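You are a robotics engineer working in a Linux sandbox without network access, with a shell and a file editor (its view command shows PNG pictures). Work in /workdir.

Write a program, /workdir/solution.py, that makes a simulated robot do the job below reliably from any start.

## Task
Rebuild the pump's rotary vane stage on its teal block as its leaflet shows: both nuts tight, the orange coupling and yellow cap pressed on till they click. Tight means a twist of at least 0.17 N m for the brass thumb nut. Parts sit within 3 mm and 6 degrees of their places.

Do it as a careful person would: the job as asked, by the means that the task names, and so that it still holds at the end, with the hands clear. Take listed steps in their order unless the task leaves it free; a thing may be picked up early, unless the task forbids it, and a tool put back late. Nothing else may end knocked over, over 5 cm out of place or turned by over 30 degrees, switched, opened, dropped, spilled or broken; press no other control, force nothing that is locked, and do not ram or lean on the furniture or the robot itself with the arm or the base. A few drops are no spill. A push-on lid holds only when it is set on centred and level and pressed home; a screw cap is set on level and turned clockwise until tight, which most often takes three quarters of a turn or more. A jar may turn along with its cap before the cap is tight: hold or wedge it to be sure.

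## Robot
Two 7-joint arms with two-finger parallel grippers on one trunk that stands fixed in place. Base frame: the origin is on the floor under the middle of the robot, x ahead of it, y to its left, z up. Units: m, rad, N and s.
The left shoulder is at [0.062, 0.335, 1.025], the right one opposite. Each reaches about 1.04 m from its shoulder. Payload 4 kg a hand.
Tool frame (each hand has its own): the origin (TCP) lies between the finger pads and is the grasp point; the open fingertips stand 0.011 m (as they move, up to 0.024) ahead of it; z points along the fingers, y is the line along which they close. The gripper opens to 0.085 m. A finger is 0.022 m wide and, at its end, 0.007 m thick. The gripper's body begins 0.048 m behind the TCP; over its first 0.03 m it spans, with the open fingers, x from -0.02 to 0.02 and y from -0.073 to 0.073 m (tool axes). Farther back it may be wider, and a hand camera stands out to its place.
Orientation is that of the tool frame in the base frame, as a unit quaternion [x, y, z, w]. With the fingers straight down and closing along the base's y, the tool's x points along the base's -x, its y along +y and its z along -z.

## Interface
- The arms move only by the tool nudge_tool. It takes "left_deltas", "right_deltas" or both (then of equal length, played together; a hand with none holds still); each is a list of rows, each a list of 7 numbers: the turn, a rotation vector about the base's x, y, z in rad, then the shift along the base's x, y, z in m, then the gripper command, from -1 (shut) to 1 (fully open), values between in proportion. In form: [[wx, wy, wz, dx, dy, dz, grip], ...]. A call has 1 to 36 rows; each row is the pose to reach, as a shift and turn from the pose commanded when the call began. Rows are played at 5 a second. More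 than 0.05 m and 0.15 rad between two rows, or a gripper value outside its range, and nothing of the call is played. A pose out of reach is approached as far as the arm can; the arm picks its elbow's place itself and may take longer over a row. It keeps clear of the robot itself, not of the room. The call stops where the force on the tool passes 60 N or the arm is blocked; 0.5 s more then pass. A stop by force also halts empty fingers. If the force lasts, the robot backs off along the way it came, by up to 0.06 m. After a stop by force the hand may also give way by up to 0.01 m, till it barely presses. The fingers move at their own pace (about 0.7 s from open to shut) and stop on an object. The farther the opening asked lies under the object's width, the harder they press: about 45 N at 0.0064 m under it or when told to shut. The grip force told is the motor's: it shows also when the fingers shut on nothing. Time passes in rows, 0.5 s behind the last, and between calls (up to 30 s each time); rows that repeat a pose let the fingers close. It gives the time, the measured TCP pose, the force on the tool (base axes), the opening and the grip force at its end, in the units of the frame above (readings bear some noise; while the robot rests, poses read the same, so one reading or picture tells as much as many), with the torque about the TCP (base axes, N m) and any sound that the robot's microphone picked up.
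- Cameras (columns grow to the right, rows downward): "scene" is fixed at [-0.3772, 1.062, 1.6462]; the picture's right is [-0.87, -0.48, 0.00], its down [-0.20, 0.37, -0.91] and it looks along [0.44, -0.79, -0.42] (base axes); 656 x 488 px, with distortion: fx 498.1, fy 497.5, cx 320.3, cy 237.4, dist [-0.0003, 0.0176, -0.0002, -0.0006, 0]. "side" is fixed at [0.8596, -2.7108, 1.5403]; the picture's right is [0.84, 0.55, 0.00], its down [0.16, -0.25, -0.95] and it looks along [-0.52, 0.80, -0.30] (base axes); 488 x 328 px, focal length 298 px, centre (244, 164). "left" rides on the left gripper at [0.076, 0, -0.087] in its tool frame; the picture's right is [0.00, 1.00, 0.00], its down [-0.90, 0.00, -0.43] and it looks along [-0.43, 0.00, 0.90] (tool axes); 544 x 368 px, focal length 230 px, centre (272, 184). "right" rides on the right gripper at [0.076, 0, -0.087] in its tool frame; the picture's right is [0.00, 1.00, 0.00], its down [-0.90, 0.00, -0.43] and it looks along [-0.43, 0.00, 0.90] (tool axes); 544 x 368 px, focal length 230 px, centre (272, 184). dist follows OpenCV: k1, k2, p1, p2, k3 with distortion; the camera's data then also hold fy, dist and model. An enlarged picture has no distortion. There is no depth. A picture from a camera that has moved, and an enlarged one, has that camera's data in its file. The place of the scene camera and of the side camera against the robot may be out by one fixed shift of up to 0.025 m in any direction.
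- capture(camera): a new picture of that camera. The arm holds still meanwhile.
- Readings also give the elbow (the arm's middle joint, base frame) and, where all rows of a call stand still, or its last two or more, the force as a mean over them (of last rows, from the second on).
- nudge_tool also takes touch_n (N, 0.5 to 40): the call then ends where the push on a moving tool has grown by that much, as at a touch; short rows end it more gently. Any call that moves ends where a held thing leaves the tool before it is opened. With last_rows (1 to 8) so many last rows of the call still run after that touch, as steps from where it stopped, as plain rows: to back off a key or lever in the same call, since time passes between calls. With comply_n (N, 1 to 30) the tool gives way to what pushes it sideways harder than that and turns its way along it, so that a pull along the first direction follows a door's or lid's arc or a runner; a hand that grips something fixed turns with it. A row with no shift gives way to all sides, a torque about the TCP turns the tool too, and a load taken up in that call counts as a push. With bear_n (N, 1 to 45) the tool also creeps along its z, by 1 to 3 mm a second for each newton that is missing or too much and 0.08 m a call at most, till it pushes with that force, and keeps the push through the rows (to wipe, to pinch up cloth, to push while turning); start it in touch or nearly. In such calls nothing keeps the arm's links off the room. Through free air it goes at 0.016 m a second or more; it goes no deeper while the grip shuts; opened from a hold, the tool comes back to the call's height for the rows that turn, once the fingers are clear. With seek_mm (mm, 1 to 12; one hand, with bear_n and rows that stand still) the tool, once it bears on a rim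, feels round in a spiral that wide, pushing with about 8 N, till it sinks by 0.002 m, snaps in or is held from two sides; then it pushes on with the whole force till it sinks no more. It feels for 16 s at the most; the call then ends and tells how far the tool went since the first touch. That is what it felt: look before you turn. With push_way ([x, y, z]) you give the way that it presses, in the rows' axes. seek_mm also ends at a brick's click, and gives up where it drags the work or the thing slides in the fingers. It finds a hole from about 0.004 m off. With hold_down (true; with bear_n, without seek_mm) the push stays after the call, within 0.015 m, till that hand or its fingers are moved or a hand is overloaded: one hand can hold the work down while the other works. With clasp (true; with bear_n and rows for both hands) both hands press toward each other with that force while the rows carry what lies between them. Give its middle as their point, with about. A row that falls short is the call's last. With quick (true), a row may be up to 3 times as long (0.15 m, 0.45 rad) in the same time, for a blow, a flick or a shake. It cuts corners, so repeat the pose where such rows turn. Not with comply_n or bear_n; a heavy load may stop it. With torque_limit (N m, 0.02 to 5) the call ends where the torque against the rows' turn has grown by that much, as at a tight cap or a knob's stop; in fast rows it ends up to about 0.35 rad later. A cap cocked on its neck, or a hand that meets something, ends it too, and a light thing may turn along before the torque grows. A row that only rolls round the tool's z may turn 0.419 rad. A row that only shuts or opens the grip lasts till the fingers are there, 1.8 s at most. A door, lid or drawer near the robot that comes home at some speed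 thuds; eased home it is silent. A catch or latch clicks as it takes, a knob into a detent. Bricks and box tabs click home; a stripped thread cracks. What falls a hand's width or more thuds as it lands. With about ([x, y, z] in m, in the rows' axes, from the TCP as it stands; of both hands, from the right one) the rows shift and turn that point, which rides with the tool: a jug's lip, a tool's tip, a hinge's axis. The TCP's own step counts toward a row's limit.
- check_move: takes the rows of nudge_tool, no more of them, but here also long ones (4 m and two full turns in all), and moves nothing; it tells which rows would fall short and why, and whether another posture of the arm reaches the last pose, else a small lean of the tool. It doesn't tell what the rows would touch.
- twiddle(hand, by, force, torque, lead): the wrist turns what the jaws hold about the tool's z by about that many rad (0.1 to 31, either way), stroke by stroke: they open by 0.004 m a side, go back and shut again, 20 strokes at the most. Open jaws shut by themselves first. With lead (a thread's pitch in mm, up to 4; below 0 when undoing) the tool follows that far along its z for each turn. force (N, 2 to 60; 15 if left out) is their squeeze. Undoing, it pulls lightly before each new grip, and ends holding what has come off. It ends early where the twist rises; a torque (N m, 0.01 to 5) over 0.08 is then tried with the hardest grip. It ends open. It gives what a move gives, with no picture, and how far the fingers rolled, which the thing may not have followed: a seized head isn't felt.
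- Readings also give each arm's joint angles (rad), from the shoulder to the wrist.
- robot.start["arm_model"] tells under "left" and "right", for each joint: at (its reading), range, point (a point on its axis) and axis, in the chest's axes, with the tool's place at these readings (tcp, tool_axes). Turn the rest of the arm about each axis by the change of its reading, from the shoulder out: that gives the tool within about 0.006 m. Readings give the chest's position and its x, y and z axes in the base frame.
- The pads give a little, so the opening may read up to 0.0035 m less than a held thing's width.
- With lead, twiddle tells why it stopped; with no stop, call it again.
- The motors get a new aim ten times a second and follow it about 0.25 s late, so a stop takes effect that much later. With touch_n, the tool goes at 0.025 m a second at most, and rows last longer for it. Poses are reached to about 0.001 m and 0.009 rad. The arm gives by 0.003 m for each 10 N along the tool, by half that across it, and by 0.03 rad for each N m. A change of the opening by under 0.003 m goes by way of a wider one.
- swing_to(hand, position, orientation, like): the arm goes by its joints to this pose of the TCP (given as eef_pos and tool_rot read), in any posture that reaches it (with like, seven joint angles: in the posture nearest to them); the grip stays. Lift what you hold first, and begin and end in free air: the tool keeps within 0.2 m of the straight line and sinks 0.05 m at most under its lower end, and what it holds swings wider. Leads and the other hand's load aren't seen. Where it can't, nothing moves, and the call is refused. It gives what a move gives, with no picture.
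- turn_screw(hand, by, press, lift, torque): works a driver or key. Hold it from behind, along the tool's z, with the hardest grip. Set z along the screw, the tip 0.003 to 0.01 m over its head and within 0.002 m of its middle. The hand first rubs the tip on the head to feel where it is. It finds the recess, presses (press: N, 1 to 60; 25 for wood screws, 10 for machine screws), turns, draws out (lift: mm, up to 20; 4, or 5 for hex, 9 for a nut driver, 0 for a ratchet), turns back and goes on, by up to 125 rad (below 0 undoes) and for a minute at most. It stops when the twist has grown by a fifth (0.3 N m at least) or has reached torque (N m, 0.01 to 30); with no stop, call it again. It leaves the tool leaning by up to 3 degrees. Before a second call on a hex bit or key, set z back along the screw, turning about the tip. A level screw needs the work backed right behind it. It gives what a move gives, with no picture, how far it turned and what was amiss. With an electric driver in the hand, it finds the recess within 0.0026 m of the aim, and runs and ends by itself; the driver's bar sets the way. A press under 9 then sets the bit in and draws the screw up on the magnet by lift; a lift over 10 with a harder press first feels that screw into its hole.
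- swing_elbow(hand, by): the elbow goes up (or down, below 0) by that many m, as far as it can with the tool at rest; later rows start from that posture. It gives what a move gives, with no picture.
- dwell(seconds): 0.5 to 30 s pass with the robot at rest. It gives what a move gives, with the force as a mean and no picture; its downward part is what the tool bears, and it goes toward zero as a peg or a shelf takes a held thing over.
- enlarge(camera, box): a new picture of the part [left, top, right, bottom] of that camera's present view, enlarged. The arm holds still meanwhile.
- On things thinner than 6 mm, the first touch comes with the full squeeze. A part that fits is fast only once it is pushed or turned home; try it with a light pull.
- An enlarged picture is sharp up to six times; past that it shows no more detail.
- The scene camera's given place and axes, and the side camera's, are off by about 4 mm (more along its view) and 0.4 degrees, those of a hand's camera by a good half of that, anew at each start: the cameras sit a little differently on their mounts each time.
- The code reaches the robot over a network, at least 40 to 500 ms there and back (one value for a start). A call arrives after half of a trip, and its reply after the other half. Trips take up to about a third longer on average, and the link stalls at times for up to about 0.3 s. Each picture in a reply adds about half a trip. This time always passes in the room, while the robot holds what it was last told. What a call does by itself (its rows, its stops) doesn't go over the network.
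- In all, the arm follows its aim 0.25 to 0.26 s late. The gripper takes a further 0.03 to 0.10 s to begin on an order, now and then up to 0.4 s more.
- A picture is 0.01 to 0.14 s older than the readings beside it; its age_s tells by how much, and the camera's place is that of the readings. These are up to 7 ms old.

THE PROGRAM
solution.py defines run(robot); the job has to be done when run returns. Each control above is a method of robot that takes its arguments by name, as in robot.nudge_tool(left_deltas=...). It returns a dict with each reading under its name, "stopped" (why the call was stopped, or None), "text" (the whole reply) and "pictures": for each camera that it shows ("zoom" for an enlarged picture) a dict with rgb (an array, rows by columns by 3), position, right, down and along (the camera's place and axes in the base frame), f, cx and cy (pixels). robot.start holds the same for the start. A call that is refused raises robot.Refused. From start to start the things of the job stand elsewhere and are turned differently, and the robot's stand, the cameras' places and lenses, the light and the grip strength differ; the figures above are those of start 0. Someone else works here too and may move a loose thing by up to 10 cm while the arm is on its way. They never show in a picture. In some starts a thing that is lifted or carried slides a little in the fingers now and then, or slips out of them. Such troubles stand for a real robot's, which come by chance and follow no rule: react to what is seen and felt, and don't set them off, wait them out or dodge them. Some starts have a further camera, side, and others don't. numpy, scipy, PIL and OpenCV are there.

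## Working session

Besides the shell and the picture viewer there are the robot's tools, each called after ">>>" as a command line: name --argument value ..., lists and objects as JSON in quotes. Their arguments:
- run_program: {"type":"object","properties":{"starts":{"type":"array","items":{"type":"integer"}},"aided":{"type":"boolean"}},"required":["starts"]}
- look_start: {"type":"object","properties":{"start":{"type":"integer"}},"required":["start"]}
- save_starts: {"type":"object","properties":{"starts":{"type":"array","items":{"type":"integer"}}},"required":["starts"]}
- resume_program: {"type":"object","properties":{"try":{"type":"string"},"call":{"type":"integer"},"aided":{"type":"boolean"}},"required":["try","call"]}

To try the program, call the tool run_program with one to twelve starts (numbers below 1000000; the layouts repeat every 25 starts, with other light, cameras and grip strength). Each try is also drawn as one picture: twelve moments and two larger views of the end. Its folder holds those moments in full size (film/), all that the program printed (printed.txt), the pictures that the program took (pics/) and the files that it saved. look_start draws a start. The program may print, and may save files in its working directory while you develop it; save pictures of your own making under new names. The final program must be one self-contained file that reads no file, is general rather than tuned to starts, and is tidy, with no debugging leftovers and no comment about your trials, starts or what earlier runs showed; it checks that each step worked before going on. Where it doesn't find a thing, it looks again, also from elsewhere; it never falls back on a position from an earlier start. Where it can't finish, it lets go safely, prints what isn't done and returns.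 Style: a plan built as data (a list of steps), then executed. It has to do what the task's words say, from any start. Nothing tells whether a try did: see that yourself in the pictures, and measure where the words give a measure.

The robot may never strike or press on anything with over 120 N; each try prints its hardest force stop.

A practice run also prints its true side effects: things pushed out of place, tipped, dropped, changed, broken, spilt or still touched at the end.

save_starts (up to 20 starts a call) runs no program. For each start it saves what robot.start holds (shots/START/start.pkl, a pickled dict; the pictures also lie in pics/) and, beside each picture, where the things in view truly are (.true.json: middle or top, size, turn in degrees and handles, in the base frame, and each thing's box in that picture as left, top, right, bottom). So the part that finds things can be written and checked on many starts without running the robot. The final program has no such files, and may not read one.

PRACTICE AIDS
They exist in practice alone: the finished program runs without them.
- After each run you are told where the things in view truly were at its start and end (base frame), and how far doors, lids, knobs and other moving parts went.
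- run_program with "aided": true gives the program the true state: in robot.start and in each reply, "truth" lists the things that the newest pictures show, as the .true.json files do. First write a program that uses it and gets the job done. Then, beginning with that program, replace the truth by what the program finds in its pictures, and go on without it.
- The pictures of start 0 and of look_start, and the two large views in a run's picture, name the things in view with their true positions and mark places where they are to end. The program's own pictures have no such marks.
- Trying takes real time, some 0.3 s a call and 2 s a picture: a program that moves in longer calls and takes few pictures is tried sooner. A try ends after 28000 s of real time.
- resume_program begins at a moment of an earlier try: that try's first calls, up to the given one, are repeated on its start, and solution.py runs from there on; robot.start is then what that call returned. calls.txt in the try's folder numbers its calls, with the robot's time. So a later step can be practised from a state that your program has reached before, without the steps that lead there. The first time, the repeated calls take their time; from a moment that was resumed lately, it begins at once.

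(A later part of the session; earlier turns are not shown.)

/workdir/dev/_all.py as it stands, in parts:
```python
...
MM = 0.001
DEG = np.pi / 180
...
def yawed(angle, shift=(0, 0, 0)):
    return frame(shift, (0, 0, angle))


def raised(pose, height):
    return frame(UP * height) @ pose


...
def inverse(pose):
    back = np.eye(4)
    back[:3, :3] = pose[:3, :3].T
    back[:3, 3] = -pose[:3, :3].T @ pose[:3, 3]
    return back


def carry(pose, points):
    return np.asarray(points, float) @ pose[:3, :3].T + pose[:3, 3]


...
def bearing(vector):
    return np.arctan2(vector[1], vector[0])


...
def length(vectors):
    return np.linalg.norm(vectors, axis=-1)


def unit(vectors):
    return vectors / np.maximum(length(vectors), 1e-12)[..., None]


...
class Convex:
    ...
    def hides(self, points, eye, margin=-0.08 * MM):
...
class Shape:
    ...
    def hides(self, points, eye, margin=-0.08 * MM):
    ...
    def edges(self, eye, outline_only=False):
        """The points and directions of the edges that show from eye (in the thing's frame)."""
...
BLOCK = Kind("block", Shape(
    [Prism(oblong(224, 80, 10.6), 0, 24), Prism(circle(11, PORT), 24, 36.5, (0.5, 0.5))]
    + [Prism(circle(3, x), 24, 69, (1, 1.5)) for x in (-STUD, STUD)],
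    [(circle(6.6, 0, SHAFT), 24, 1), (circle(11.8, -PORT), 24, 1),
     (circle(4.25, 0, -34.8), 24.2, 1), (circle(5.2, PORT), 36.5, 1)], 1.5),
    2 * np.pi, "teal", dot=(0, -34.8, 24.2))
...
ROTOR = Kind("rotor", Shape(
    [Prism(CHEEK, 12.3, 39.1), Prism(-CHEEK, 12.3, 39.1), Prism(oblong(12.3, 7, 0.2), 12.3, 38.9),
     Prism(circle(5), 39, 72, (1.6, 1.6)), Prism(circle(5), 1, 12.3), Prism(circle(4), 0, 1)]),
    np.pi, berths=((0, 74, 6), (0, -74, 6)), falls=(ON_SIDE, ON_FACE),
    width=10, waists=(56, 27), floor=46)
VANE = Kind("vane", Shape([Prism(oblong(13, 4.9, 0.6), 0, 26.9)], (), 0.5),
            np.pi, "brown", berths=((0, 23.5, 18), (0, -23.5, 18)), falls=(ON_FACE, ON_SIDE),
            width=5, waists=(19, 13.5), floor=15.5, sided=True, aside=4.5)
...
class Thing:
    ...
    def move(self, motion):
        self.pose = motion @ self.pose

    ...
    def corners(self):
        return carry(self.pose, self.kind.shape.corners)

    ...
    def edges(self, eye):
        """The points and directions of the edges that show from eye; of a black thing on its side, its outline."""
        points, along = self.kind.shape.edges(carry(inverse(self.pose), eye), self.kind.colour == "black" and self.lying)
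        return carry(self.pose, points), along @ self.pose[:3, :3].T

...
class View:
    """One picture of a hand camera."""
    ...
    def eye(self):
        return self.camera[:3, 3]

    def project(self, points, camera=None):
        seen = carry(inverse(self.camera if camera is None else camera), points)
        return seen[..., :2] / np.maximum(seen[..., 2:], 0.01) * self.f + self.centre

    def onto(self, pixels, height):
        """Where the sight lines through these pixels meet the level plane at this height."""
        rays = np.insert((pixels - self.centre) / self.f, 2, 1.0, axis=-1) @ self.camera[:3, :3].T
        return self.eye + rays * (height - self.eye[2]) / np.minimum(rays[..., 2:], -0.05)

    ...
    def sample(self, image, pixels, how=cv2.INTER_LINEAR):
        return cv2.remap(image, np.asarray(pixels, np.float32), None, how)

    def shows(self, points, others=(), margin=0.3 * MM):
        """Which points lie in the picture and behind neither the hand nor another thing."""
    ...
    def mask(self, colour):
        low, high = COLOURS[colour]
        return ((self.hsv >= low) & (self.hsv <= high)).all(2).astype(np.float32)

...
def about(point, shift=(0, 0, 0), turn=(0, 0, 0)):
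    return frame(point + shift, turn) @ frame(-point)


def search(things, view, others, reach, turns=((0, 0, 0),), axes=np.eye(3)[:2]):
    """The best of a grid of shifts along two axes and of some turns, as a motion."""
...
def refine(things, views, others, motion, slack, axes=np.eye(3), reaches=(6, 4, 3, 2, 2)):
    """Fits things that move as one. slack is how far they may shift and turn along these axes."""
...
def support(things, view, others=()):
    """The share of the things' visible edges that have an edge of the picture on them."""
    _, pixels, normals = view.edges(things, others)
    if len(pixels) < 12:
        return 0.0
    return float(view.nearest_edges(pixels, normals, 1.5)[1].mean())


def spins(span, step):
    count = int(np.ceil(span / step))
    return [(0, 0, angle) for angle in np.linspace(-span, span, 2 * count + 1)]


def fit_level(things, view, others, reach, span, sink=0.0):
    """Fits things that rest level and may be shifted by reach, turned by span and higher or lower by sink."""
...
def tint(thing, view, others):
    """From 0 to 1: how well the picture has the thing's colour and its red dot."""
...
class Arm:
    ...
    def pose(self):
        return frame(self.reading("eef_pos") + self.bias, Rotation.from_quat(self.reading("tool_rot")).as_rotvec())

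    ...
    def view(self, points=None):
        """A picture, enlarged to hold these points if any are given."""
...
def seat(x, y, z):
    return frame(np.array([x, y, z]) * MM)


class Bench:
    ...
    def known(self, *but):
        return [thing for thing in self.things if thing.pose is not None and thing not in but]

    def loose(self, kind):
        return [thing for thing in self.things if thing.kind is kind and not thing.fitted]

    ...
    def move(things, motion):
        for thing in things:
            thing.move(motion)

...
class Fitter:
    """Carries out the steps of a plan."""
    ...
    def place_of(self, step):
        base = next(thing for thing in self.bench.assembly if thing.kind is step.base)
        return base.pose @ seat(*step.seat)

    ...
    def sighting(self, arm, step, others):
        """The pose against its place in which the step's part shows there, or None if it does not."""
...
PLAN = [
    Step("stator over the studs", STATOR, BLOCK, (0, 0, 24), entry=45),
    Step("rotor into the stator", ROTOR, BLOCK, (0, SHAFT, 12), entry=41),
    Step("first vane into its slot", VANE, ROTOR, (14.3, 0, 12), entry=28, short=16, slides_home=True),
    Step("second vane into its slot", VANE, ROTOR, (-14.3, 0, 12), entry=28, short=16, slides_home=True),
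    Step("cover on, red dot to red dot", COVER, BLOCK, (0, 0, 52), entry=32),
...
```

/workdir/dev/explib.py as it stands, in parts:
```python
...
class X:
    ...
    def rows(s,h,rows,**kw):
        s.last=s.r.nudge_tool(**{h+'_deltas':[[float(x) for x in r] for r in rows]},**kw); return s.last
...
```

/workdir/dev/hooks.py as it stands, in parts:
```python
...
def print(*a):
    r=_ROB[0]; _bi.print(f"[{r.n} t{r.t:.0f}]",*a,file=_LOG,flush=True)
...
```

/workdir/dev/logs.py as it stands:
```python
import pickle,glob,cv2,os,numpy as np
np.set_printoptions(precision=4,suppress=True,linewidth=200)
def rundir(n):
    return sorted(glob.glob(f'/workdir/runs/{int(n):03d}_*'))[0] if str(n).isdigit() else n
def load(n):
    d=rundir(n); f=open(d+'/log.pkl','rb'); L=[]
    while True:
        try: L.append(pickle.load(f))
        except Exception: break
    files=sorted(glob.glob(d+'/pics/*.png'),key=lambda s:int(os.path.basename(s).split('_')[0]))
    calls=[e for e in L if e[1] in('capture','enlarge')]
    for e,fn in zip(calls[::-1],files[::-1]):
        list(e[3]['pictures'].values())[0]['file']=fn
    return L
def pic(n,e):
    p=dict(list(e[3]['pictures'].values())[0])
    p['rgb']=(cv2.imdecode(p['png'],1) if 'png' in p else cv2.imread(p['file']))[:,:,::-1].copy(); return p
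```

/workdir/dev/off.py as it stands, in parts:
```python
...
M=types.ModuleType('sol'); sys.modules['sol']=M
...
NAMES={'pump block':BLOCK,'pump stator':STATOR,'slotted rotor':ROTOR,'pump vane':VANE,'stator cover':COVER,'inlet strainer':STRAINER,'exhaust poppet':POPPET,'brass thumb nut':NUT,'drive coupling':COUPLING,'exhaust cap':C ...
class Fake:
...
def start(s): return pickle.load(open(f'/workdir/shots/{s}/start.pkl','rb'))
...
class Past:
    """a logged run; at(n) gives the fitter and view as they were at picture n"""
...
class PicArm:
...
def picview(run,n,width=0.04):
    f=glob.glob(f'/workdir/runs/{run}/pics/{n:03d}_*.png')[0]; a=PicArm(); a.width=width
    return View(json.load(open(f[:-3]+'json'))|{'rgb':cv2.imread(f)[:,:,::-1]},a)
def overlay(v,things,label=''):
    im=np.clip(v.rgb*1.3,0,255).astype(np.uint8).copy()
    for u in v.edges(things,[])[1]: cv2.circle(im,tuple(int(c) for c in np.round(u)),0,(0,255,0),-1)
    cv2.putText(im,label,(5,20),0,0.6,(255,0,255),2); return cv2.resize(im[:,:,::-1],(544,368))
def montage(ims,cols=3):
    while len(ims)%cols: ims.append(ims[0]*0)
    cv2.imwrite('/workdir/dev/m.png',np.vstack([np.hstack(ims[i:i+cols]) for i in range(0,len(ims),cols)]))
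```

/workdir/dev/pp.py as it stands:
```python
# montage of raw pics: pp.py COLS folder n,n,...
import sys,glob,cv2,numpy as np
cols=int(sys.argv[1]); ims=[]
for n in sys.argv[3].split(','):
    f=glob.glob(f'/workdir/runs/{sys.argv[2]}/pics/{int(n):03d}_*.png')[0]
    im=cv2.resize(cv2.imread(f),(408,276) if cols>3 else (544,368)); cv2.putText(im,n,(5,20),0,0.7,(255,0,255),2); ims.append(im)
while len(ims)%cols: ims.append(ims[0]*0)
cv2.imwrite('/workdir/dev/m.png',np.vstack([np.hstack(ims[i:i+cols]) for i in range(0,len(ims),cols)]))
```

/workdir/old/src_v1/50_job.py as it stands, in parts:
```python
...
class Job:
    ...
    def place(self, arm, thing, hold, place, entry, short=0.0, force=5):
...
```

```bash
cd /workdir/dev && cat > t19.py <<'E'
from logs import *
import glob,pickle,numpy as np,os
np.set_printoptions(precision=2,suppress=True,linewidth=200)
S={}
for f in glob.glob('/workdir/shots/*/start.pkl'): S[int(f.split('/')[-2])]=pickle.load(open(f,'rb'))
for f in glob.glob('/workdir/runs/*/log.pkl'):
    s=int(f.split('start')[1].split('/')[0])
    if s not in S: S[s]=pickle.load(open(f,'rb'))[3]
print(len(S))
for side in ('left','right'):
    J=np.array([S[s][side+'_joint angles'] for s in sorted(S)]); P=np.array([S[s][side+'_eef_pos'] for s in sorted(S)])
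    print(side,'min',J.min(0),'med',np.median(J,0),'max',J.max(0),P.min(0),P.max(0))
    for s,j,p in zip(sorted(S),J,P):
        if j[1]<0.05 or abs(j[0])>1.0 or abs(j[2])>1.0 or abs(j[4])>0.6 or j[5]<0.5: print('  ',s,j,p,S[s][side+'_elbow'])
E
python t19.py
```

```text
88
left min [-0.89 -0.78 -1.57  0.53 -0.54  0.96 -2.86] med [ 0.21  0.45 -0.12  1.47  0.17  1.41  2.39] max [2.37 0.91 1.67 1.65 0.82 1.79 2.9 ] [ 0.37 -0.1   0.97] [0.61 0.58 1.09]
   1 [-0.7   0.72 -1.3   1.51  0.7   1.44  2.51] [0.51 0.32 1.  ] [0.2626, 0.5122, 1.3468]
   2 [-0.81  0.47 -1.3   1.58  0.45  1.44  2.62] [0.45 0.31 1.05] [0.1805, 0.4698, 1.4027]
   6 [ 0.63  0.55  1.28  1.65 -0.54  1.35 -2.42] [0.48 0.4  1.  ] [0.2471, 0.2064, 1.3794]
   9 [-0.52  0.51 -1.08  1.57  0.46  1.34  2.53] [0.48 0.26 1.01] [0.2318, 0.4384, 1.3948]
   10 [-0.75  0.57 -1.36  1.61  0.56  1.43  2.48] [0.46 0.29 1.03] [0.2154, 0.491, 1.3793]
   20 [-0.62  0.56 -1.28  1.48  0.53  1.5   2.48] [0.47 0.27 1.06] [0.2323, 0.461, 1.3854]
   38 [ 0.65  0.55  1.27  1.57 -0.53  1.42 -2.48] [0.49 0.39 1.02] [0.2444, 0.201, 1.3858]
   43 [-0.89  0.64 -1.57  1.63  0.64  1.52  2.43] [0.44 0.32 1.05] [0.2067, 0.5237, 1.3641]
   46 [-0.59  0.85 -1.35  1.41  0.82  1.51  2.43] [0.55 0.3  0.98] [0.3108, 0.5156, 1.3075]
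   50 [ 0.62  0.51  1.15  1.55 -0.47  1.39 -2.56] [0.5  0.38 1.02] [0.2378, 0.2122, 1.3885]
   53 [ 0.61  0.4   1.29  1.5  -0.39  1.53 -2.46] [0.45 0.43 1.08] [0.2079, 0.2364, 1.4073]
   63 [-0.7   0.66 -1.28  1.46  0.63  1.48  2.57] [0.51 0.33 1.03] [0.2451, 0.5001, 1.361]
   68 [-0.66  0.61 -1.45  1.42  0.6   1.63  2.42] [0.47 0.27 1.09] [0.2385, 0.4833, 1.3738]
   77 [ 2.16 -0.48  1.67  1.65  0.48  1.46  2.61] [0.44 0.32 1.06] [0.1737, 0.4806, 1.4003]
   1000 [ 2.12 -0.74  1.26  1.6   0.72  1.76  2.34] [0.43 0.34 1.09] [0.2131, 0.5643, 1.3371]
   1008 [ 2.37 -0.78  1.37  1.5   0.78  1.76  2.25] [0.47 0.28 1.08] [0.2752, 0.5278, 1.3264]
   1010 [-0.6   0.47 -1.18  1.43  0.43  1.53  2.58] [0.47 0.27 1.08] [0.2066, 0.4416, 1.4035]
   1016 [ 2.31 -0.77  1.34  1.53  0.76  1.76  2.27] [0.45 0.3  1.09] [0.2607, 0.5355, 1.3312]
   1018 [ 2.35 -0.78  1.38  1.55  0.78  1.72  2.24] [0.46 0.29 1.07] [0.2719, 0.5329, 1.3244]
   1025 [ 2.23 -0.76  1.29  1.54  0.74  1.78  2.3 ] [0.44 0.32 1.09] [0.2412, 0.5494, 1.3337]
   1028 [ 0.54  0.58  1.19  1.52 -0.54  1.41 -2.47] [0.51 0.41 1.01] [0.2644, 0.213, 1.3727]
   1033 [ 2.08 -0.76  1.22  1.63  0.72  1.76  2.33] [0.42 0.35 1.09] [0.2103, 0.5749, 1.3318]
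   1034 [-0.38  0.61 -1.1   1.47  0.55  1.4   2.4 ] [0.5  0.21 1.01] [0.2737, 0.4257, 1.3733]
   1036 [-0.71  0.6  -1.07  1.51  0.54  1.35  2.73] [0.51 0.36 1.  ] [0.23, 0.489, 1.3735]
right min [-1.62  0.01 -1.3   1.21 -0.33  1.25 -2.64] med [ 0.02  0.39 -0.37  1.42  0.14  1.4   2.39] max [0.71 0.69 0.88 1.78 0.67 1.55 2.61] [ 0.16 -0.66  0.98] [ 0.54 -0.02  1.1 ]
   15 [-0.55  0.69 -1.3   1.58  0.67  1.4   2.32] [ 0.49 -0.24  0.99] [0.2783, -0.4763, 1.3553]
   17 [-1.62  0.09 -0.39  1.64  0.04  1.41 -1.92] [ 0.16 -0.66  1.09] [0.0554, -0.3682, 1.442]
   24 [-0.4   0.56 -1.1   1.42  0.5   1.46  2.46] [ 0.5  -0.22  1.04] [0.2601, -0.4231, 1.3849]
   40 [-0.51  0.67 -1.3   1.52  0.65  1.44  2.33] [ 0.49 -0.23  1.01] [0.2798, -0.4674, 1.3602]
   42 [-0.37  0.01  0.15  1.78 -0.    1.35 -2.61] [ 0.33 -0.48  1.07] [0.063, -0.3373, 1.4454]
   46 [-0.41  0.63 -1.15  1.48  0.57  1.41  2.38] [ 0.5  -0.22  1.01] [0.2779, -0.4336, 1.3686]
   71 [-0.54  0.61 -1.27  1.48  0.58  1.48  2.41] [ 0.49 -0.25  1.04] [0.2576, -0.4571, 1.3767]
   1004 [-0.46  0.4  -1.22  1.52  0.38  1.48  2.38] [ 0.42 -0.19  1.08] [0.1961, -0.4082, 1.4145]
   1010 [-0.38  0.56 -1.07  1.42  0.49  1.45  2.45] [ 0.5  -0.22  1.04] [0.2619, -0.4169, 1.3819]
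   1015 [-0.5   0.66 -1.27  1.52  0.63  1.42  2.34] [ 0.49 -0.23  1.01] [0.2798, -0.4599, 1.3605]
```

```bash
cd /workdir/dev && cat > t20.py <<'E'
from off import *
np.set_printoptions(precision=2,suppress=True,linewidth=200)
def fk(m,q):
    T=np.eye(4); pts=[]
    for a,p,ax,v in zip(m['at'],m['point'],m['axis'],q):
        pts.append(carry(T,p)); T=T@about(np.array(p),turn=np.array(ax)*(v-a))
    return carry(T,m['tcp']),pts
for s in (1000,1008,1016,1033,1,6,17,15,0,5):
    S=start(s)
    for side,sg in (('left',1),('right',-1)):
        m=S['arm_model'][side]; q0=np.array(S[side+'_joint angles']); q1=np.array([sg*0.61,0.08,0,1.75,0,1.31,0])
        P=np.array([fk(m,q0+u*(q1-q0))[0] for u in np.linspace(0,1,21)])+S['chest position']
        d=length(np.cross(P-P[0],unit(P[-1]-P[0])))
        print(s,side,P[0],P[-1],'dev',round(d.max(),3),'min',P.min(0),'max',P.max(0))
worst=[]
for f in sorted(glob.glob('/workdir/runs/0[123]*/log.pkl')):
    L=load(f[:-8])
    for side,sg in (('left',1),('right',-1)):
        J=np.array([r[side+'_joint angles'] for n,_,_,r in L[25:] if side+'_joint angles' in r]).reshape(-1,7)
        if len(J): worst.append((round(abs(J[:,2]).max(),2),round(abs(J[:,0]).max(),2),round(J[:,1].min(),2),round(abs(J[:,4]).max(),2),round(J[:,5].min(),2),f.split('/')[-2],side,sum('out of reach' in r.get('text','') for _,_,_,r in L)))
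print(*sorted(worst)[-10:],sep='\n'); print(*sorted(worst,key=lambda w:w[3])[-4:],sep='\n'); print({w[5]:w[7] for w in worst if w[7]})
E
python t20.py | sed 's/np.float64//g'
```

```text
1000 left [0.43 0.34 1.09] [0.34 0.14 1.05] dev 0.111 min [0.33 0.14 1.05] max [0.43 0.34 1.18]
1000 right [ 0.48 -0.56  1.06] [ 0.34 -0.52  1.05] dev 0.007 min [ 0.34 -0.56  1.05] max [ 0.48 -0.52  1.06]
1008 left [0.46 0.28 1.08] [0.34 0.14 1.05] dev 0.135 min [0.34 0.14 1.05] max [0.46 0.29 1.2 ]
1008 right [ 0.45 -0.09  1.04] [ 0.34 -0.52  1.05] dev 0.072 min [ 0.34 -0.52  1.04] max [ 0.48 -0.09  1.05]
1016 left [0.45 0.3  1.09] [0.34 0.14 1.05] dev 0.128 min [0.34 0.14 1.05] max [0.45 0.3  1.19]
1016 right [ 0.37 -0.05  1.05] [ 0.34 -0.52  1.05] dev 0.085 min [ 0.34 -0.52  1.05] max [ 0.44 -0.05  1.05]
1033 left [0.42 0.35 1.09] [0.34 0.14 1.05] dev 0.11 min [0.33 0.14 1.05] max [0.42 0.35 1.18]
1033 right [ 0.45 -0.09  1.04] [ 0.34 -0.52  1.05] dev 0.072 min [ 0.34 -0.52  1.04] max [ 0.47 -0.09  1.05]
1 left [0.51 0.32 1.  ] [0.34 0.14 1.05] dev 0.034 min [0.34 0.14 0.99] max [0.51 0.32 1.05]
1 right [ 0.52 -0.16  0.98] [ 0.34 -0.52  1.05] dev 0.056 min [ 0.34 -0.52  0.98] max [ 0.52 -0.16  1.05]
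6 left [0.48 0.4  1.  ] [0.34 0.14 1.05] dev 0.037 min [0.34 0.14 0.99] max [0.48 0.4  1.05]
6 right [ 0.53 -0.11  1.01] [ 0.34 -0.52  1.05] dev 0.07 min [ 0.34 -0.52  1.01] max [ 0.54 -0.11  1.05]
17 left [ 0.45 -0.08  1.09] [0.34 0.14 1.05] dev 0.021 min [ 0.34 -0.08  1.05] max [0.45 0.14 1.09]
17 right [ 0.16 -0.66  1.09] [ 0.34 -0.52  1.05] dev 0.019 min [ 0.16 -0.66  1.05] max [ 0.34 -0.52  1.09]
15 left [0.43 0.17 1.08] [0.34 0.14 1.05] dev 0.005 min [0.34 0.14 1.05] max [0.43 0.17 1.08]
15 right [ 0.49 -0.24  0.99] [ 0.34 -0.52  1.05] dev 0.039 min [ 0.34 -0.52  0.98] max [ 0.49 -0.24  1.05]
0 left [0.51 0.36 1.03] [0.34 0.14 1.05] dev 0.028 min [0.34 0.14 1.03] max [0.51 0.36 1.05]
0 right [ 0.45 -0.11  1.05] [ 0.34 -0.52  1.05] dev 0.066 min [ 0.34 -0.52  1.05] max [ 0.47 -0.11  1.05]
5 left [ 0.53 -0.1   1.  ] [0.34 0.14 1.05] dev 0.033 min [ 0.34 -0.1   1.  ] max [0.53 0.14 1.06]
5 right [ 0.43 -0.46  1.07] [ 0.34 -0.52  1.05] dev 0.009 min [ 0.34 -0.52  1.05] max [ 0.43 -0.46  1.07]
((1.44), (0.96), (0.04), (0.93), (0.39), '030_start5', 'right', 0)
((1.44), (1.63), (-0.69), (0.65), (0.47), '013_start2', 'right', 0)
((1.45), (1.62), (0.04), (1.53), (0.46), '030_start2', 'right', 0)
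((1.45), (1.66), (0.08), (0.76), (0.42), '025_start67', 'left', 0)
((1.52), (0.96), (0.08), (0.86), (0.07), '022_start14', 'right', 0)
((1.6), (1.62), (0.07), (1.06), (0.4), '030_start9', 'left', 0)
((1.61), (1.67), (-0.53), (0.86), (0.68), '016_start16', 'right', 0)
((1.63), (1.09), (0.09), (0.98), (0.44), '030_start4', 'right', 0)
((1.66), (3.06), (-0.98), (1.16), (1.51), '034_start77', 'left', 1)
((1.97), (0.71), (0.08), (1.59), (0.45), '015_start2', 'left', 0)
((0.92), (1.14), (0.08), (1.3), (0.53), '016_start20', 'left', 0)
((1.24), (0.92), (0.08), (1.39), (0.64), '031_start9', 'right', 0)
((1.45), (1.62), (0.04), (1.53), (0.46), '030_start2', 'right', 0)
((1.97), (0.71), (0.08), (1.59), (0.45), '015_start2', 'left', 0)
{'016_start17': 9, '016_start22': 1, '018_start15': 10, '034_start77': 1}
```

```bash
cd /workdir/dev && cat > t21.py <<'E'
from off import *
np.set_printoptions(precision=2,suppress=True,linewidth=200)
def fk(m,q):
    T=np.eye(4); pts=[]
    for a,p,ax,v in zip(m['at'],m['point'],m['axis'],q):
        pts.append(carry(T,p)); T=T@about(np.array(p),turn=np.array(ax)*(v-a))
    return carry(T,m['tcp']),pts
def show(S,side,q0,q1):
    m=S['arm_model'][side]; q0=np.array(q0); q1=np.array(q1)
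    P=np.array([fk(m,q0+u*(q1-q0))[0] for u in np.linspace(0,1,21)])+S['chest position']
    u=np.clip((P-P[0])@(P[-1]-P[0])/max(1e-9,length(P[-1]-P[0])**2),0,1); d=length(P-P[0]-u[:,None]*(P[-1]-P[0]))
    print(side,P[0],P[-1],'dev',round(d.max(),3),'min',P.min(0),'max',P.max(0))
H=[-0.61,0.08,0,1.75,0,1.31,0]
for s in (1000,1008,1016,1033,1,6,17,0,5):
    S=start(s); print(s,end=' '); show(S,'left',S['left_joint angles'],H)
show(S,'left',[2.159, -0.482, 1.672, 1.646, 0.483, 1.456, 2.608],H)
show(S,'left',[1.55,-0.9,1.12,1.76,0.8,1.79,-1.03],H)
E
python t21.py
```

```text
1000 left [0.43 0.34 1.09] [0.34 0.52 1.05] dev 0.113 min [0.34 0.34 1.05] max [0.43 0.52 1.18]
1008 left [0.46 0.28 1.08] [0.34 0.52 1.05] dev 0.132 min [0.34 0.28 1.05] max [0.46 0.52 1.2 ]
1016 left [0.45 0.3  1.09] [0.34 0.52 1.05] dev 0.127 min [0.34 0.3  1.05] max [0.45 0.52 1.19]
1033 left [0.42 0.35 1.09] [0.34 0.52 1.05] dev 0.113 min [0.33 0.35 1.05] max [0.42 0.52 1.18]
1 left [0.51 0.32 1.  ] [0.34 0.52 1.05] dev 0.034 min [0.34 0.32 0.99] max [0.51 0.52 1.05]
6 left [0.48 0.4  1.  ] [0.34 0.52 1.05] dev 0.028 min [0.34 0.4  0.99] max [0.48 0.52 1.05]
17 left [ 0.45 -0.08  1.09] [0.34 0.52 1.05] dev 0.137 min [ 0.34 -0.08  1.05] max [0.53 0.52 1.09]
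0 left [0.51 0.36 1.03] [0.34 0.52 1.05] dev 0.02 min [0.34 0.36 1.03] max [0.51 0.52 1.05]
5 left [ 0.53 -0.1   1.  ] [0.34 0.52 1.05] dev 0.151 min [ 0.34 -0.1   1.  ] max [0.59 0.52 1.06]
left [0.44 0.32 1.06] [0.34 0.52 1.05] dev 0.084 min [0.34 0.32 1.05] max [0.44 0.52 1.14]
left [0.34 0.53 1.05] [0.34 0.52 1.05] dev 0.131 min [0.27 0.48 1.05] max [0.34 0.53 1.17]
```

```bash
cd /workdir && ls runs/032_start75/pics | grep png | sed -n 45,175p | sed 's/.png//; s/_zoom//' | tr '\n' ' '
```

```text
091 097 099 103 107 108 110 114 119 120 123 125 130 133 134 137 140 146 147 149 151 155 159 161 170 171 173 176 180 189 191 196 199 201 210 211 213 214 217 218 220 222 228 229 232 233 235_left 237_left 238 239 240 241 242 243 244 245 246 247 248 251 253 255 256 259 260 262_left 264_left 265 266 267 268 269 270 271 272 273 274 276 277 278 279 282_left 284_left 285 286 287 288 289 290 291 292 295_left 297_left 298 300 302 304 306 309 310 312 314 318 321 322 324 327 333 334 336 338 342 345 346 348 351 357 358 360 361 363 364 366 368 372 385 386 388 389 391 392 
```

```bash
cd /workdir && python dev/pp.py 4 032_start75 189,191,196,199,201,210,211,213,214,217,218,220,222,228,229,232,233,237,264,284,297,298,300,302,304,306,309,310
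```

```text
(no output)
```

View /workdir/dev/m.png

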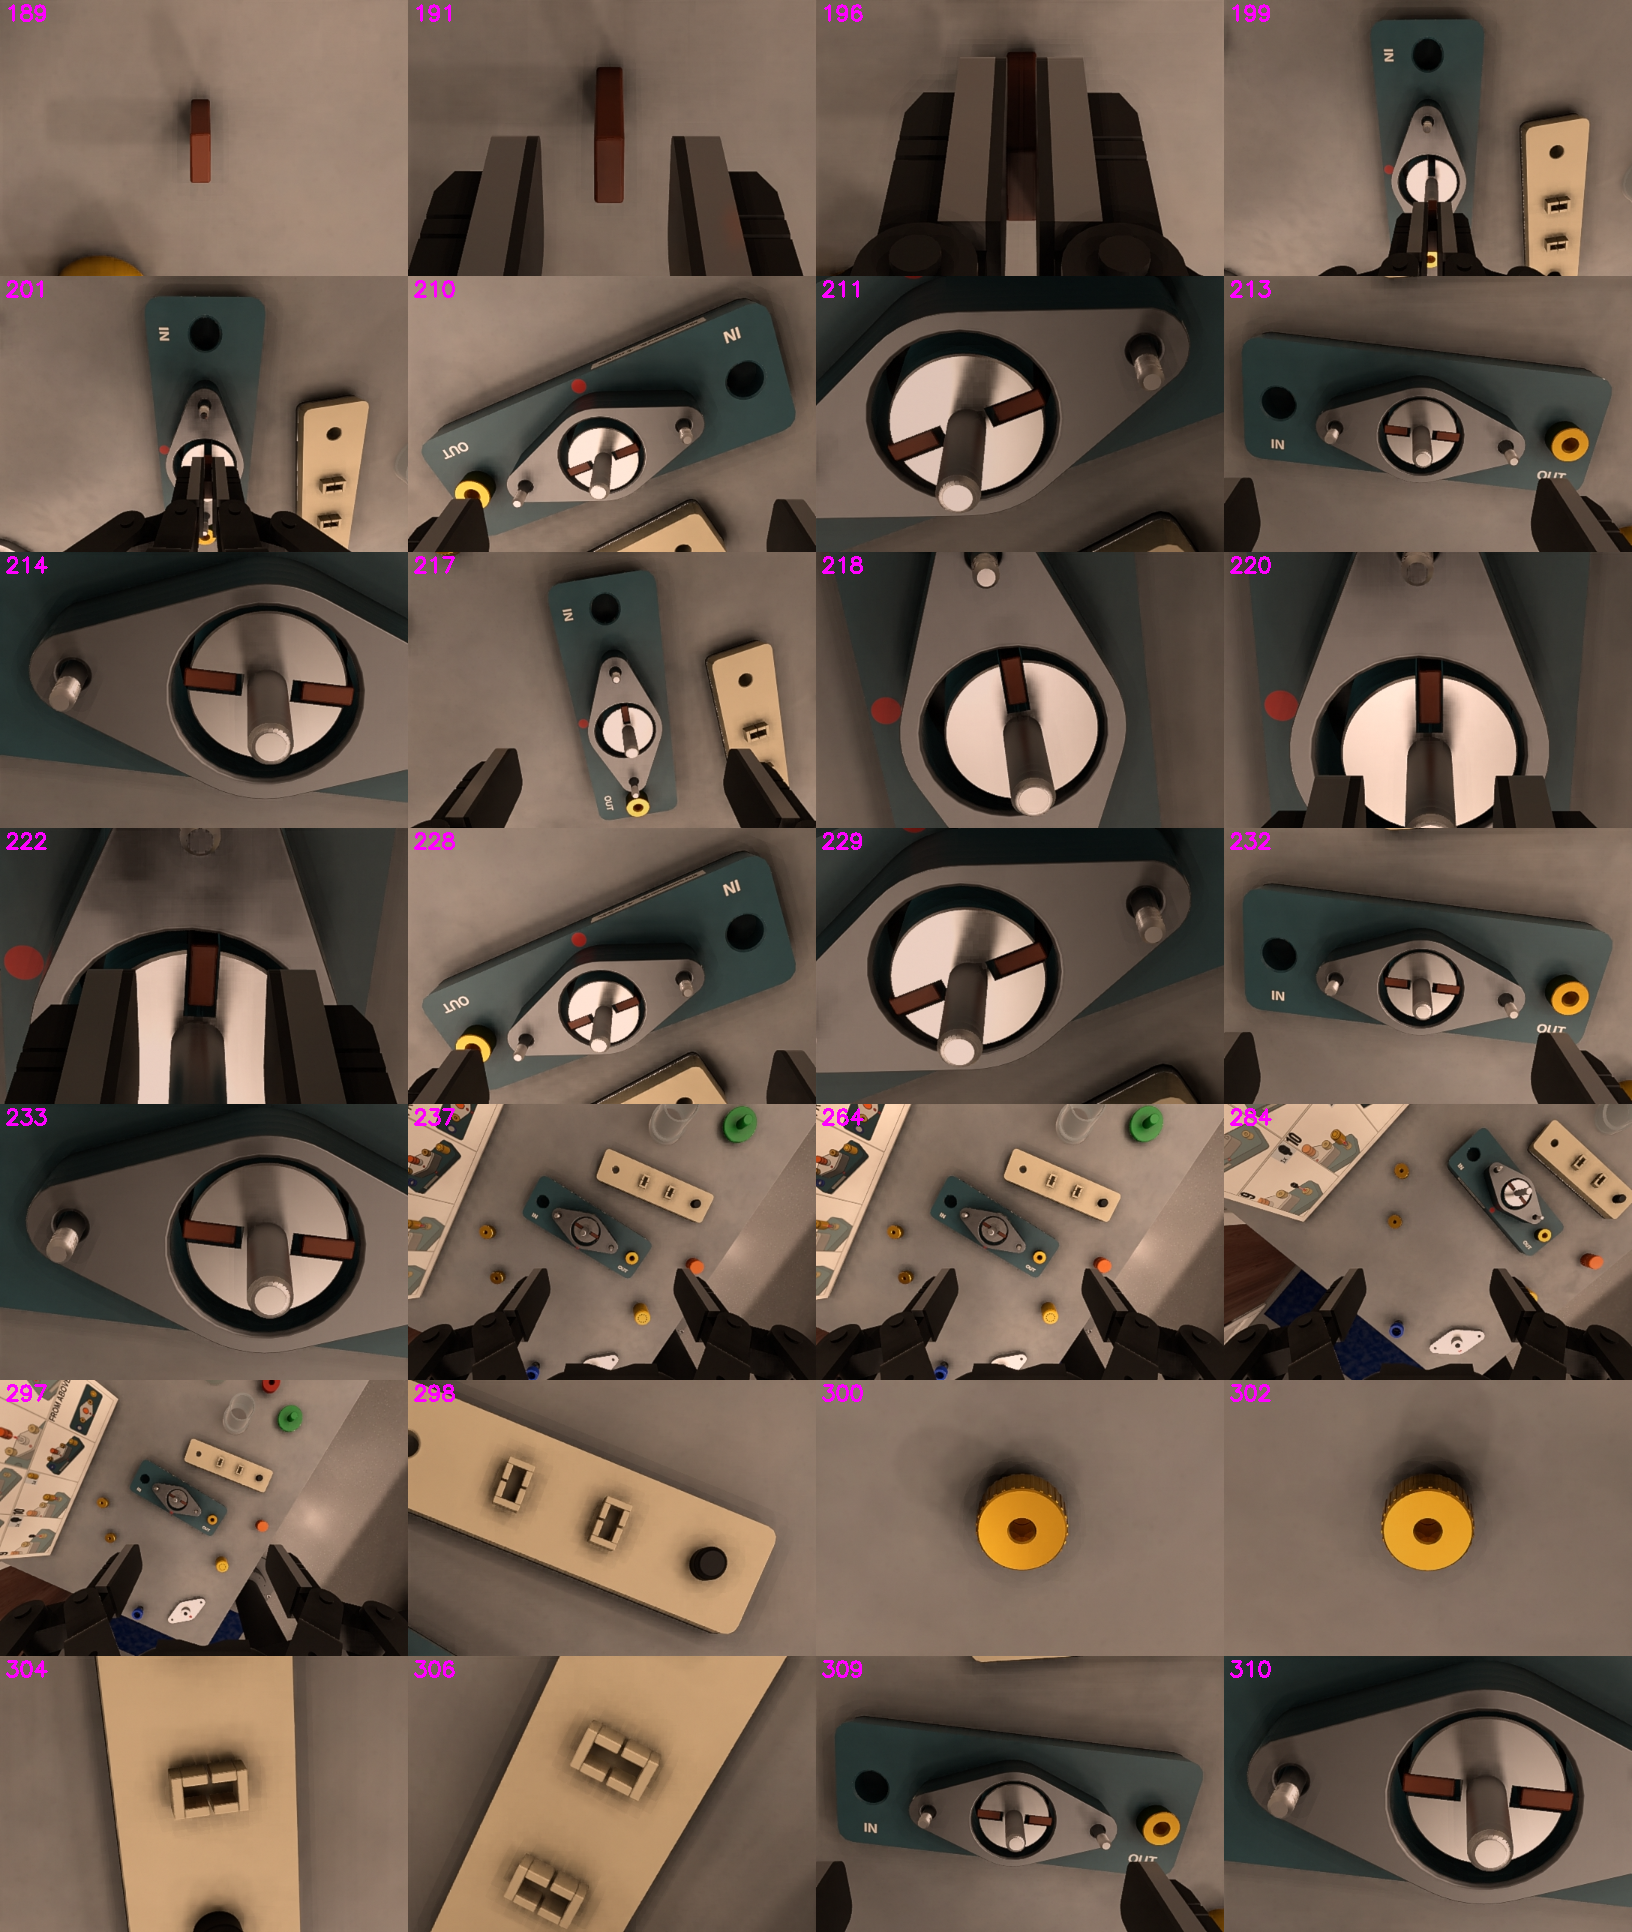

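```bash
cd /workdir/dev && cat > t22.py <<'E'
from off import *
np.set_printoptions(precision=2,suppress=True,linewidth=200)
R='032_start75'
f=Fitter(Fake(start(0)),PLAN); b=f.bench; b.table=.74; b.block.pose=yawed(-139*DEG,(0.709,0.118,0.74))
for st in PLAN[:3]:
    t=b.loose(st.kind)[0]; t.pose=f.place_of(st); t.fitted=True
ims=[]
ot=M.tint
def tt(g,v,o):
    r=ot(g,v,o); off=inverse(f.place_of(PLAN[3]))@g.pose
    log.append(f'{off[2,3]/MM:.0f}:{support([g],v,o):.2f}x{r:.2f}/{len(v.edges([g],o)[0])}'); return r
M.tint=tt
for nb,n in ((210,211),(213,214),(217,218),(228,229),(232,233),(309,310)):
    v=picview(R,nb,.085); fit=fit_level(b.assembly,v,[],0.006,2*DEG,3*MM); b.move(b.assembly,fit.motion)
    v=picview(R,n,.085); arm=PicArm(); arm.close_up=lambda *a:v; log=[]
    off=f.sighting(arm,PLAN[3],b.known())
    print(n,round(fit.quality,2),None if off is None else (off[:3,3]/MM,bearing(off[:,0])/DEG),*log)
    g=Thing(VANE,f.place_of(PLAN[3])); p=carry(g.pose,[(0,0,.0269)]); print('   hsv',v.sample(v.hsv,v.project(p)[None]))
    ims.append(overlay(v,b.assembly+[Thing(VANE,g.pose@(np.eye(4) if off is None else off))],str(n)))
montage(ims)
E
python t22.py
```

```text
211 0.9 None -1:0.51x1.00/85 1:0.56x1.00/106 6:0.21x1.00/102 9:0.42x1.00/149 11:0.43x0.87/157 15:0.34x0.45/162 18:0.36x0.32/169 21:0.39x0.15/162 24:0.40x0.18/181 27:0.44x0.27/196
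   hsv [[[16.14  0.66  0.64]]]
214 0.87 None -0:0.52x1.00/95 3:0.40x1.00/85 5:0.30x1.00/99 11:0.42x1.00/120 11:0.42x1.00/120 14:0.40x0.57/131 18:0.36x0.35/147 21:0.36x0.32/156 24:0.35x0.30/170 27:0.45x0.51/207
   hsv [[[15.45  0.68  0.63]]]
218 0.95 (array([-0.07, -0.52,  3.66]), np.float64(-0.22125327702691203)) 0:0.63x1.00/81 4:0.74x1.00/117 7:0.72x1.00/125 10:0.71x1.00/138 12:0.73x1.00/179 15:0.59x1.00/176 18:0.57x1.00/186 21:0.62x1.00/149 24:0.52x0.99/203 27:0.50x0.96/211
   hsv [[[13.05  0.75  1.14]]]
229 0.89 None -0:0.51x1.00/80 1:0.57x1.00/107 6:0.21x0.99/103 9:0.40x1.00/149 11:0.39x0.94/157 15:0.35x0.48/162 18:0.38x0.13/148 21:0.40x0.15/162 24:0.43x0.18/181 27:0.48x0.30/203
   hsv [[[14.83  0.66  0.75]]]
233 0.87 None -1:0.49x1.00/91 2:0.36x1.00/126 5:0.23x1.00/151 10:0.38x1.00/151 13:0.45x0.42/125 14:0.44x0.39/126 18:0.34x0.71/182 21:0.38x0.59/184 24:0.38x0.42/186 27:0.42x0.58/194
   hsv [[[16.56  0.69  0.63]]]
310 0.87 (array([ 0.82, -0.05,  0.32]), np.float64(-0.03960915202163486)) 0:0.71x1.00/77 3:0.56x1.00/85 5:0.41x0.98/115 11:0.40x1.00/121 12:0.41x1.00/121 14:0.37x0.58/131 15:0.33x0.59/135 21:0.30x0.58/182 25:0.42x0.29/180 27:0.47x0.50/212
   hsv [[[15.18  0.66  0.64]]]
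```

View /workdir/dev/m.png

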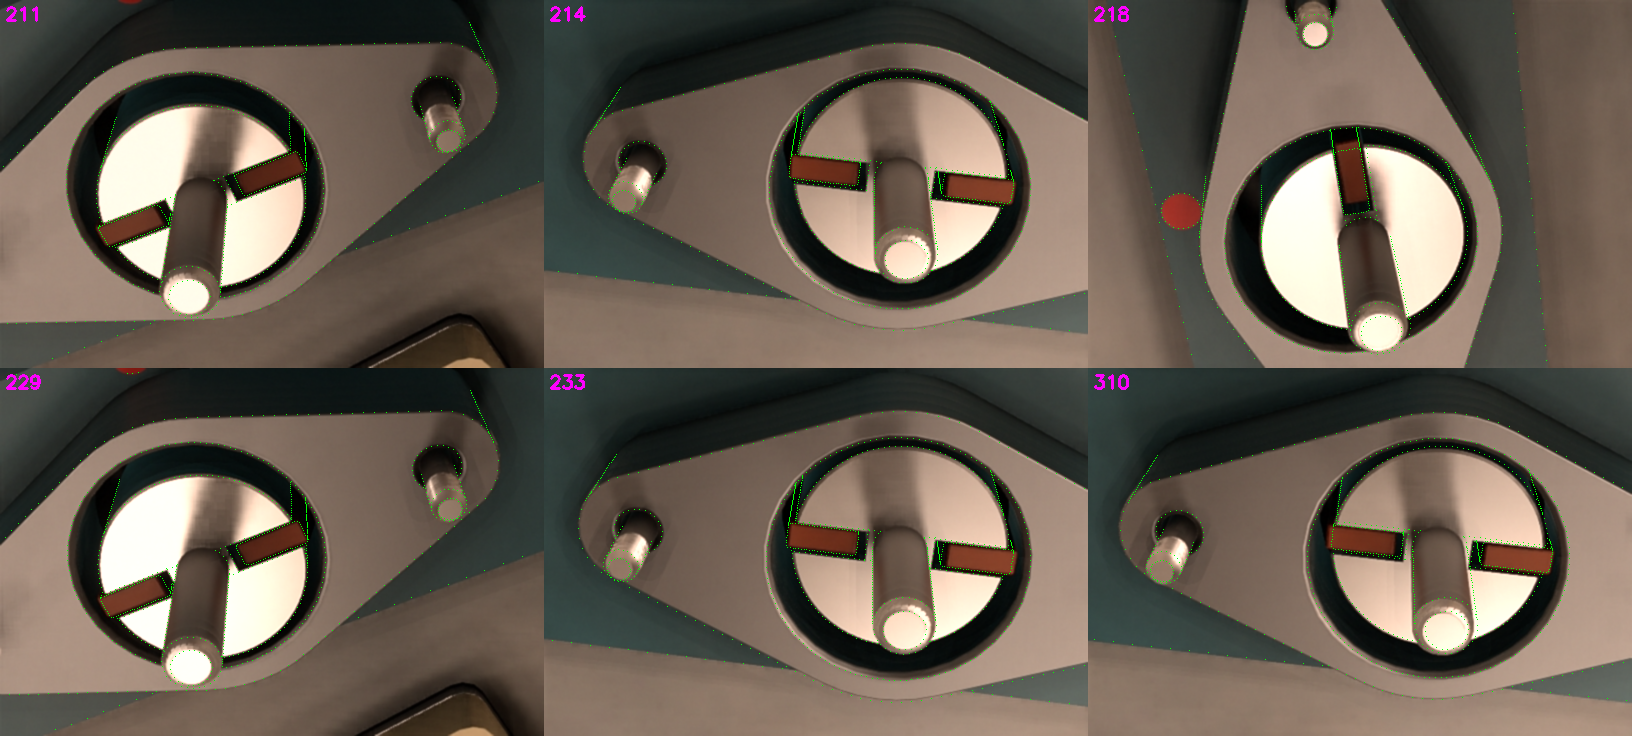

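```bash
cd /workdir/dev && grep -h "INSPECT" ../runs/0{15,2?,30}_*/dev.txt | python -c "
import sys,re,collections,numpy as np
D=collections.defaultdict(list)
for l in sys.stdin:
    m=re.search(r'INSPECT ([a-z ]+?) (None|\[).*q=([\d.]+)',l); D[m[1]].append((float(m[3]),m[2]=='None'))
for k,v in D.items(): print(k,len(v),'none',sum(x[1] for x in v),np.percentile([x[0] for x in v],[0,3,10,25,50]).round(2))
"
cat > t23.py <<'E'
# collect vane sightings
from off import *
import os
D=[]
for d in sorted(glob.glob('/workdir/runs/0[123]*_start*')):
    if not os.path.exists(d+'/snaps.pkl'): continue
    ns=[int(l[1:].split()[0]) for l in open(d+'/dev.txt') if 'INSPECT vane' in l]
    if not ns: continue
    P=Past(os.path.basename(d))
    for n in ns:
        S=P.S[n]; D.append((os.path.basename(d),n,S['mount'],S['width'],S['things'],pic(0,P.L[n])))
pickle.dump(D,open('tmp/vanes.pkl','wb')); print(len(D))
E
python t23.py
```

```text
stator 55 none 6 [0.08 0.09 0.45 0.96 0.98]
rotor 68 none 2 [0.24 0.74 0.79 0.83 0.88]
vane 105 none 10 [0.46 0.5  0.63 0.68 0.73]
cover 45 none 2 [0.31 0.51 0.89 0.93 0.95]
thumb nut 160 none 3 [0.18 0.77 0.81 0.87 0.89]
coupling 47 none 4 [0.24 0.36 0.65 0.76 0.87]
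strainer 45 none 2 [0.14 0.37 0.74 0.92 0.95]
poppet 53 none 12 [0.16 0.17 0.18 0.85 0.91]
cap 58 none 17 [0.11 0.17 0.22 0.94 0.97]
123
```

```bash
cd /workdir/dev && grep -c "INSPECT \(cap\|poppet\|coupling\|stator\) None" ../runs/0{15,2?,30}_*/dev.txt | grep -v ":0" | sed 's/..\/runs\///; s/\/dev.txt//' | tr '\n' ' '; cat > t24.py <<'E'
from off import *
np.set_printoptions(precision=2,suppress=True,linewidth=200)
kinds={k.name:k for k in NAMES.values()}
def coverage(ghosts, view, others):
    """For each of some poses of a thing, how well it covers just what has its colour in the picture."""
    pixels = view.project(np.vstack([ghost.corners for ghost in ghosts]))
    grid = np.array(list(product(*np.linspace(pixels.min(0), pixels.max(0), 50).T)))
    points = view.onto(grid, min(ghost.corners[:, 2].max() for ghost in ghosts) - 0.2 * MM)
    points = points[view.shows(points + 3 * MM * unit(view.eye - points), others)]
    covered = np.array([ghost.hides(points, view.eye) for ghost in ghosts])
    coloured = (view.sample(view.mask(ghosts[0].kind.colour), view.project(points)[None])[0] > 0.5) & covered.any(0)
    return (covered & coloured).sum(1) / np.maximum((covered | coloured).sum(1), 1)
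ims=[];rows=[]
for run,n,mount,width,things,p in pickle.load(open('tmp/vanes.pkl','rb')):
    a=PicArm(); a.mount=mount; a.width=width; view=View(p,a)
    T=[Thing(kinds[k],pose,fit) for k,pose,fit,_ in things if pose is not None]
    others=[t for t in T if t.fitted or t.kind is BLOCK]
    step=PLAN[2+sum(t.kind is VANE for t in others)]; place=next(t for t in others if t.kind is ROTOR).pose@seat(*step.seat)
    ghosts = [Thing(VANE, raised(place, height * MM)) for height in np.arange(0, step.entry + 2, 3)]
    slack = np.array([3 * MM, 0.4 * MM, 2 * MM, 0.01, 0.01, 0.5]); q=[]
    for ghost in ghosts:
        motion = search([ghost], view, others, MM, spins(0,1), place[:3, :2].T * slack[:2, None] / MM)
        fit = refine([ghost], [view], others, motion, slack, place[:3, :3], (4, 3, 2, 2))
        ghost.pose = fit.motion @ ghost.pose; q.append(fit.quality*tint(ghost,view,others))
    c=coverage(ghosts,view,others); q=np.array(q); h=np.array([(inverse(place)@g.pose)[2,3]/MM for g in ghosts])
    m=(q+c)/2; k=m.argmax()
    rows.append((m[k],f'{run} {n} h {h[k]:.1f} q {q[k]:.2f} c {c[k]:.2f} old {h[q.argmax()]:.1f} {q.max():.2f} raised best {m[h>5].max():.2f}',view,ghosts[k],h[k]))
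rows.sort(key=lambda r:r[0]-(abs(r[4])>2.5))
for r in rows[:24]: print(f'{r[0]:.2f}',r[1])
print(np.percentile([r[0] for r in rows],[5,10,25,50]))
for r in rows[:12]:
    im=overlay(r[2],[r[3]],r[1][:34]); ims.append(im)
montage(ims)
E
python t24.py
```

```text
015_start5:1 020_start18:6 024_start23:1 024_start24:1 024_start28:2 024_start39:1 024_start43:1 024_start44:2 024_start45:6 030_start1:2 030_start6:2 030_start7:1 030_start8:1 030_start9:12 0.00 030_start2 477 h 6.5 q 0.01 c 0.00 old 6.5 0.01 raised best 0.00
0.84 024_start39 139 h 2.6 q 0.78 c 0.89 old 0.9 0.88 raised best 0.44
0.00 030_start2 481 h 0.2 q 0.00 c 0.00 old 0.2 0.00 raised best 0.00
0.00 030_start5 115 h -0.1 q 0.00 c 0.00 old -0.1 0.00 raised best 0.00
0.00 030_start5 118 h -0.6 q 0.00 c 0.00 old -0.6 0.00 raised best 0.00
0.00 030_start9 169 h -0.1 q 0.00 c 0.00 old -0.1 0.00 raised best 0.00
0.00 030_start9 172 h -0.9 q 0.00 c 0.00 old -0.9 0.00 raised best 0.00
0.52 024_start39 136 h 0.9 q 0.46 c 0.58 old 0.9 0.46 raised best 0.27
0.53 024_start40 147 h 1.7 q 0.47 c 0.59 old 1.7 0.47 raised best 0.29
0.60 015_start4 126 h 1.8 q 0.69 c 0.51 old 1.8 0.69 raised best 0.50
0.62 025_start64 180 h 0.2 q 0.50 c 0.74 old 0.2 0.50 raised best 0.42
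0.62 015_start1 157 h 1.3 q 0.68 c 0.56 old 1.3 0.68 raised best 0.50
0.64 024_start40 150 h 1.7 q 0.70 c 0.58 old 1.7 0.70 raised best 0.45
0.64 015_start11 152 h -1.3 q 0.59 c 0.70 old 0.8 0.65 raised best 0.45
0.68 024_start39 143 h -0.7 q 0.54 c 0.82 old -0.7 0.54 raised best 0.19
0.69 025_start67 137 h -0.5 q 0.62 c 0.77 old 1.3 0.71 raised best 0.41
0.69 026_start72 146 h 1.7 q 0.73 c 0.66 old 1.7 0.73 raised best 0.48
0.69 016_start17 140 h 0.5 q 0.74 c 0.65 old 0.5 0.74 raised best 0.35
0.70 015_start8 122 h -1.1 q 0.63 c 0.76 old -1.1 0.63 raised best 0.48
0.70 025_start50 149 h 1.5 q 0.75 c 0.64 old 1.5 0.75 raised best 0.40
0.70 016_start22 230 h -0.1 q 0.64 c 0.76 old -0.1 0.64 raised best 0.49
0.70 016_start21 138 h -0.4 q 0.61 c 0.79 old 1.8 0.74 raised best 0.45
0.70 015_start0 119 h -1.1 q 0.63 c 0.78 old -1.1 0.63 raised best 0.32
0.71 025_start65 147 h 0.9 q 0.78 c 0.63 old 0.9 0.78 raised best 0.38
[0.52 0.65 0.72 0.79]
```

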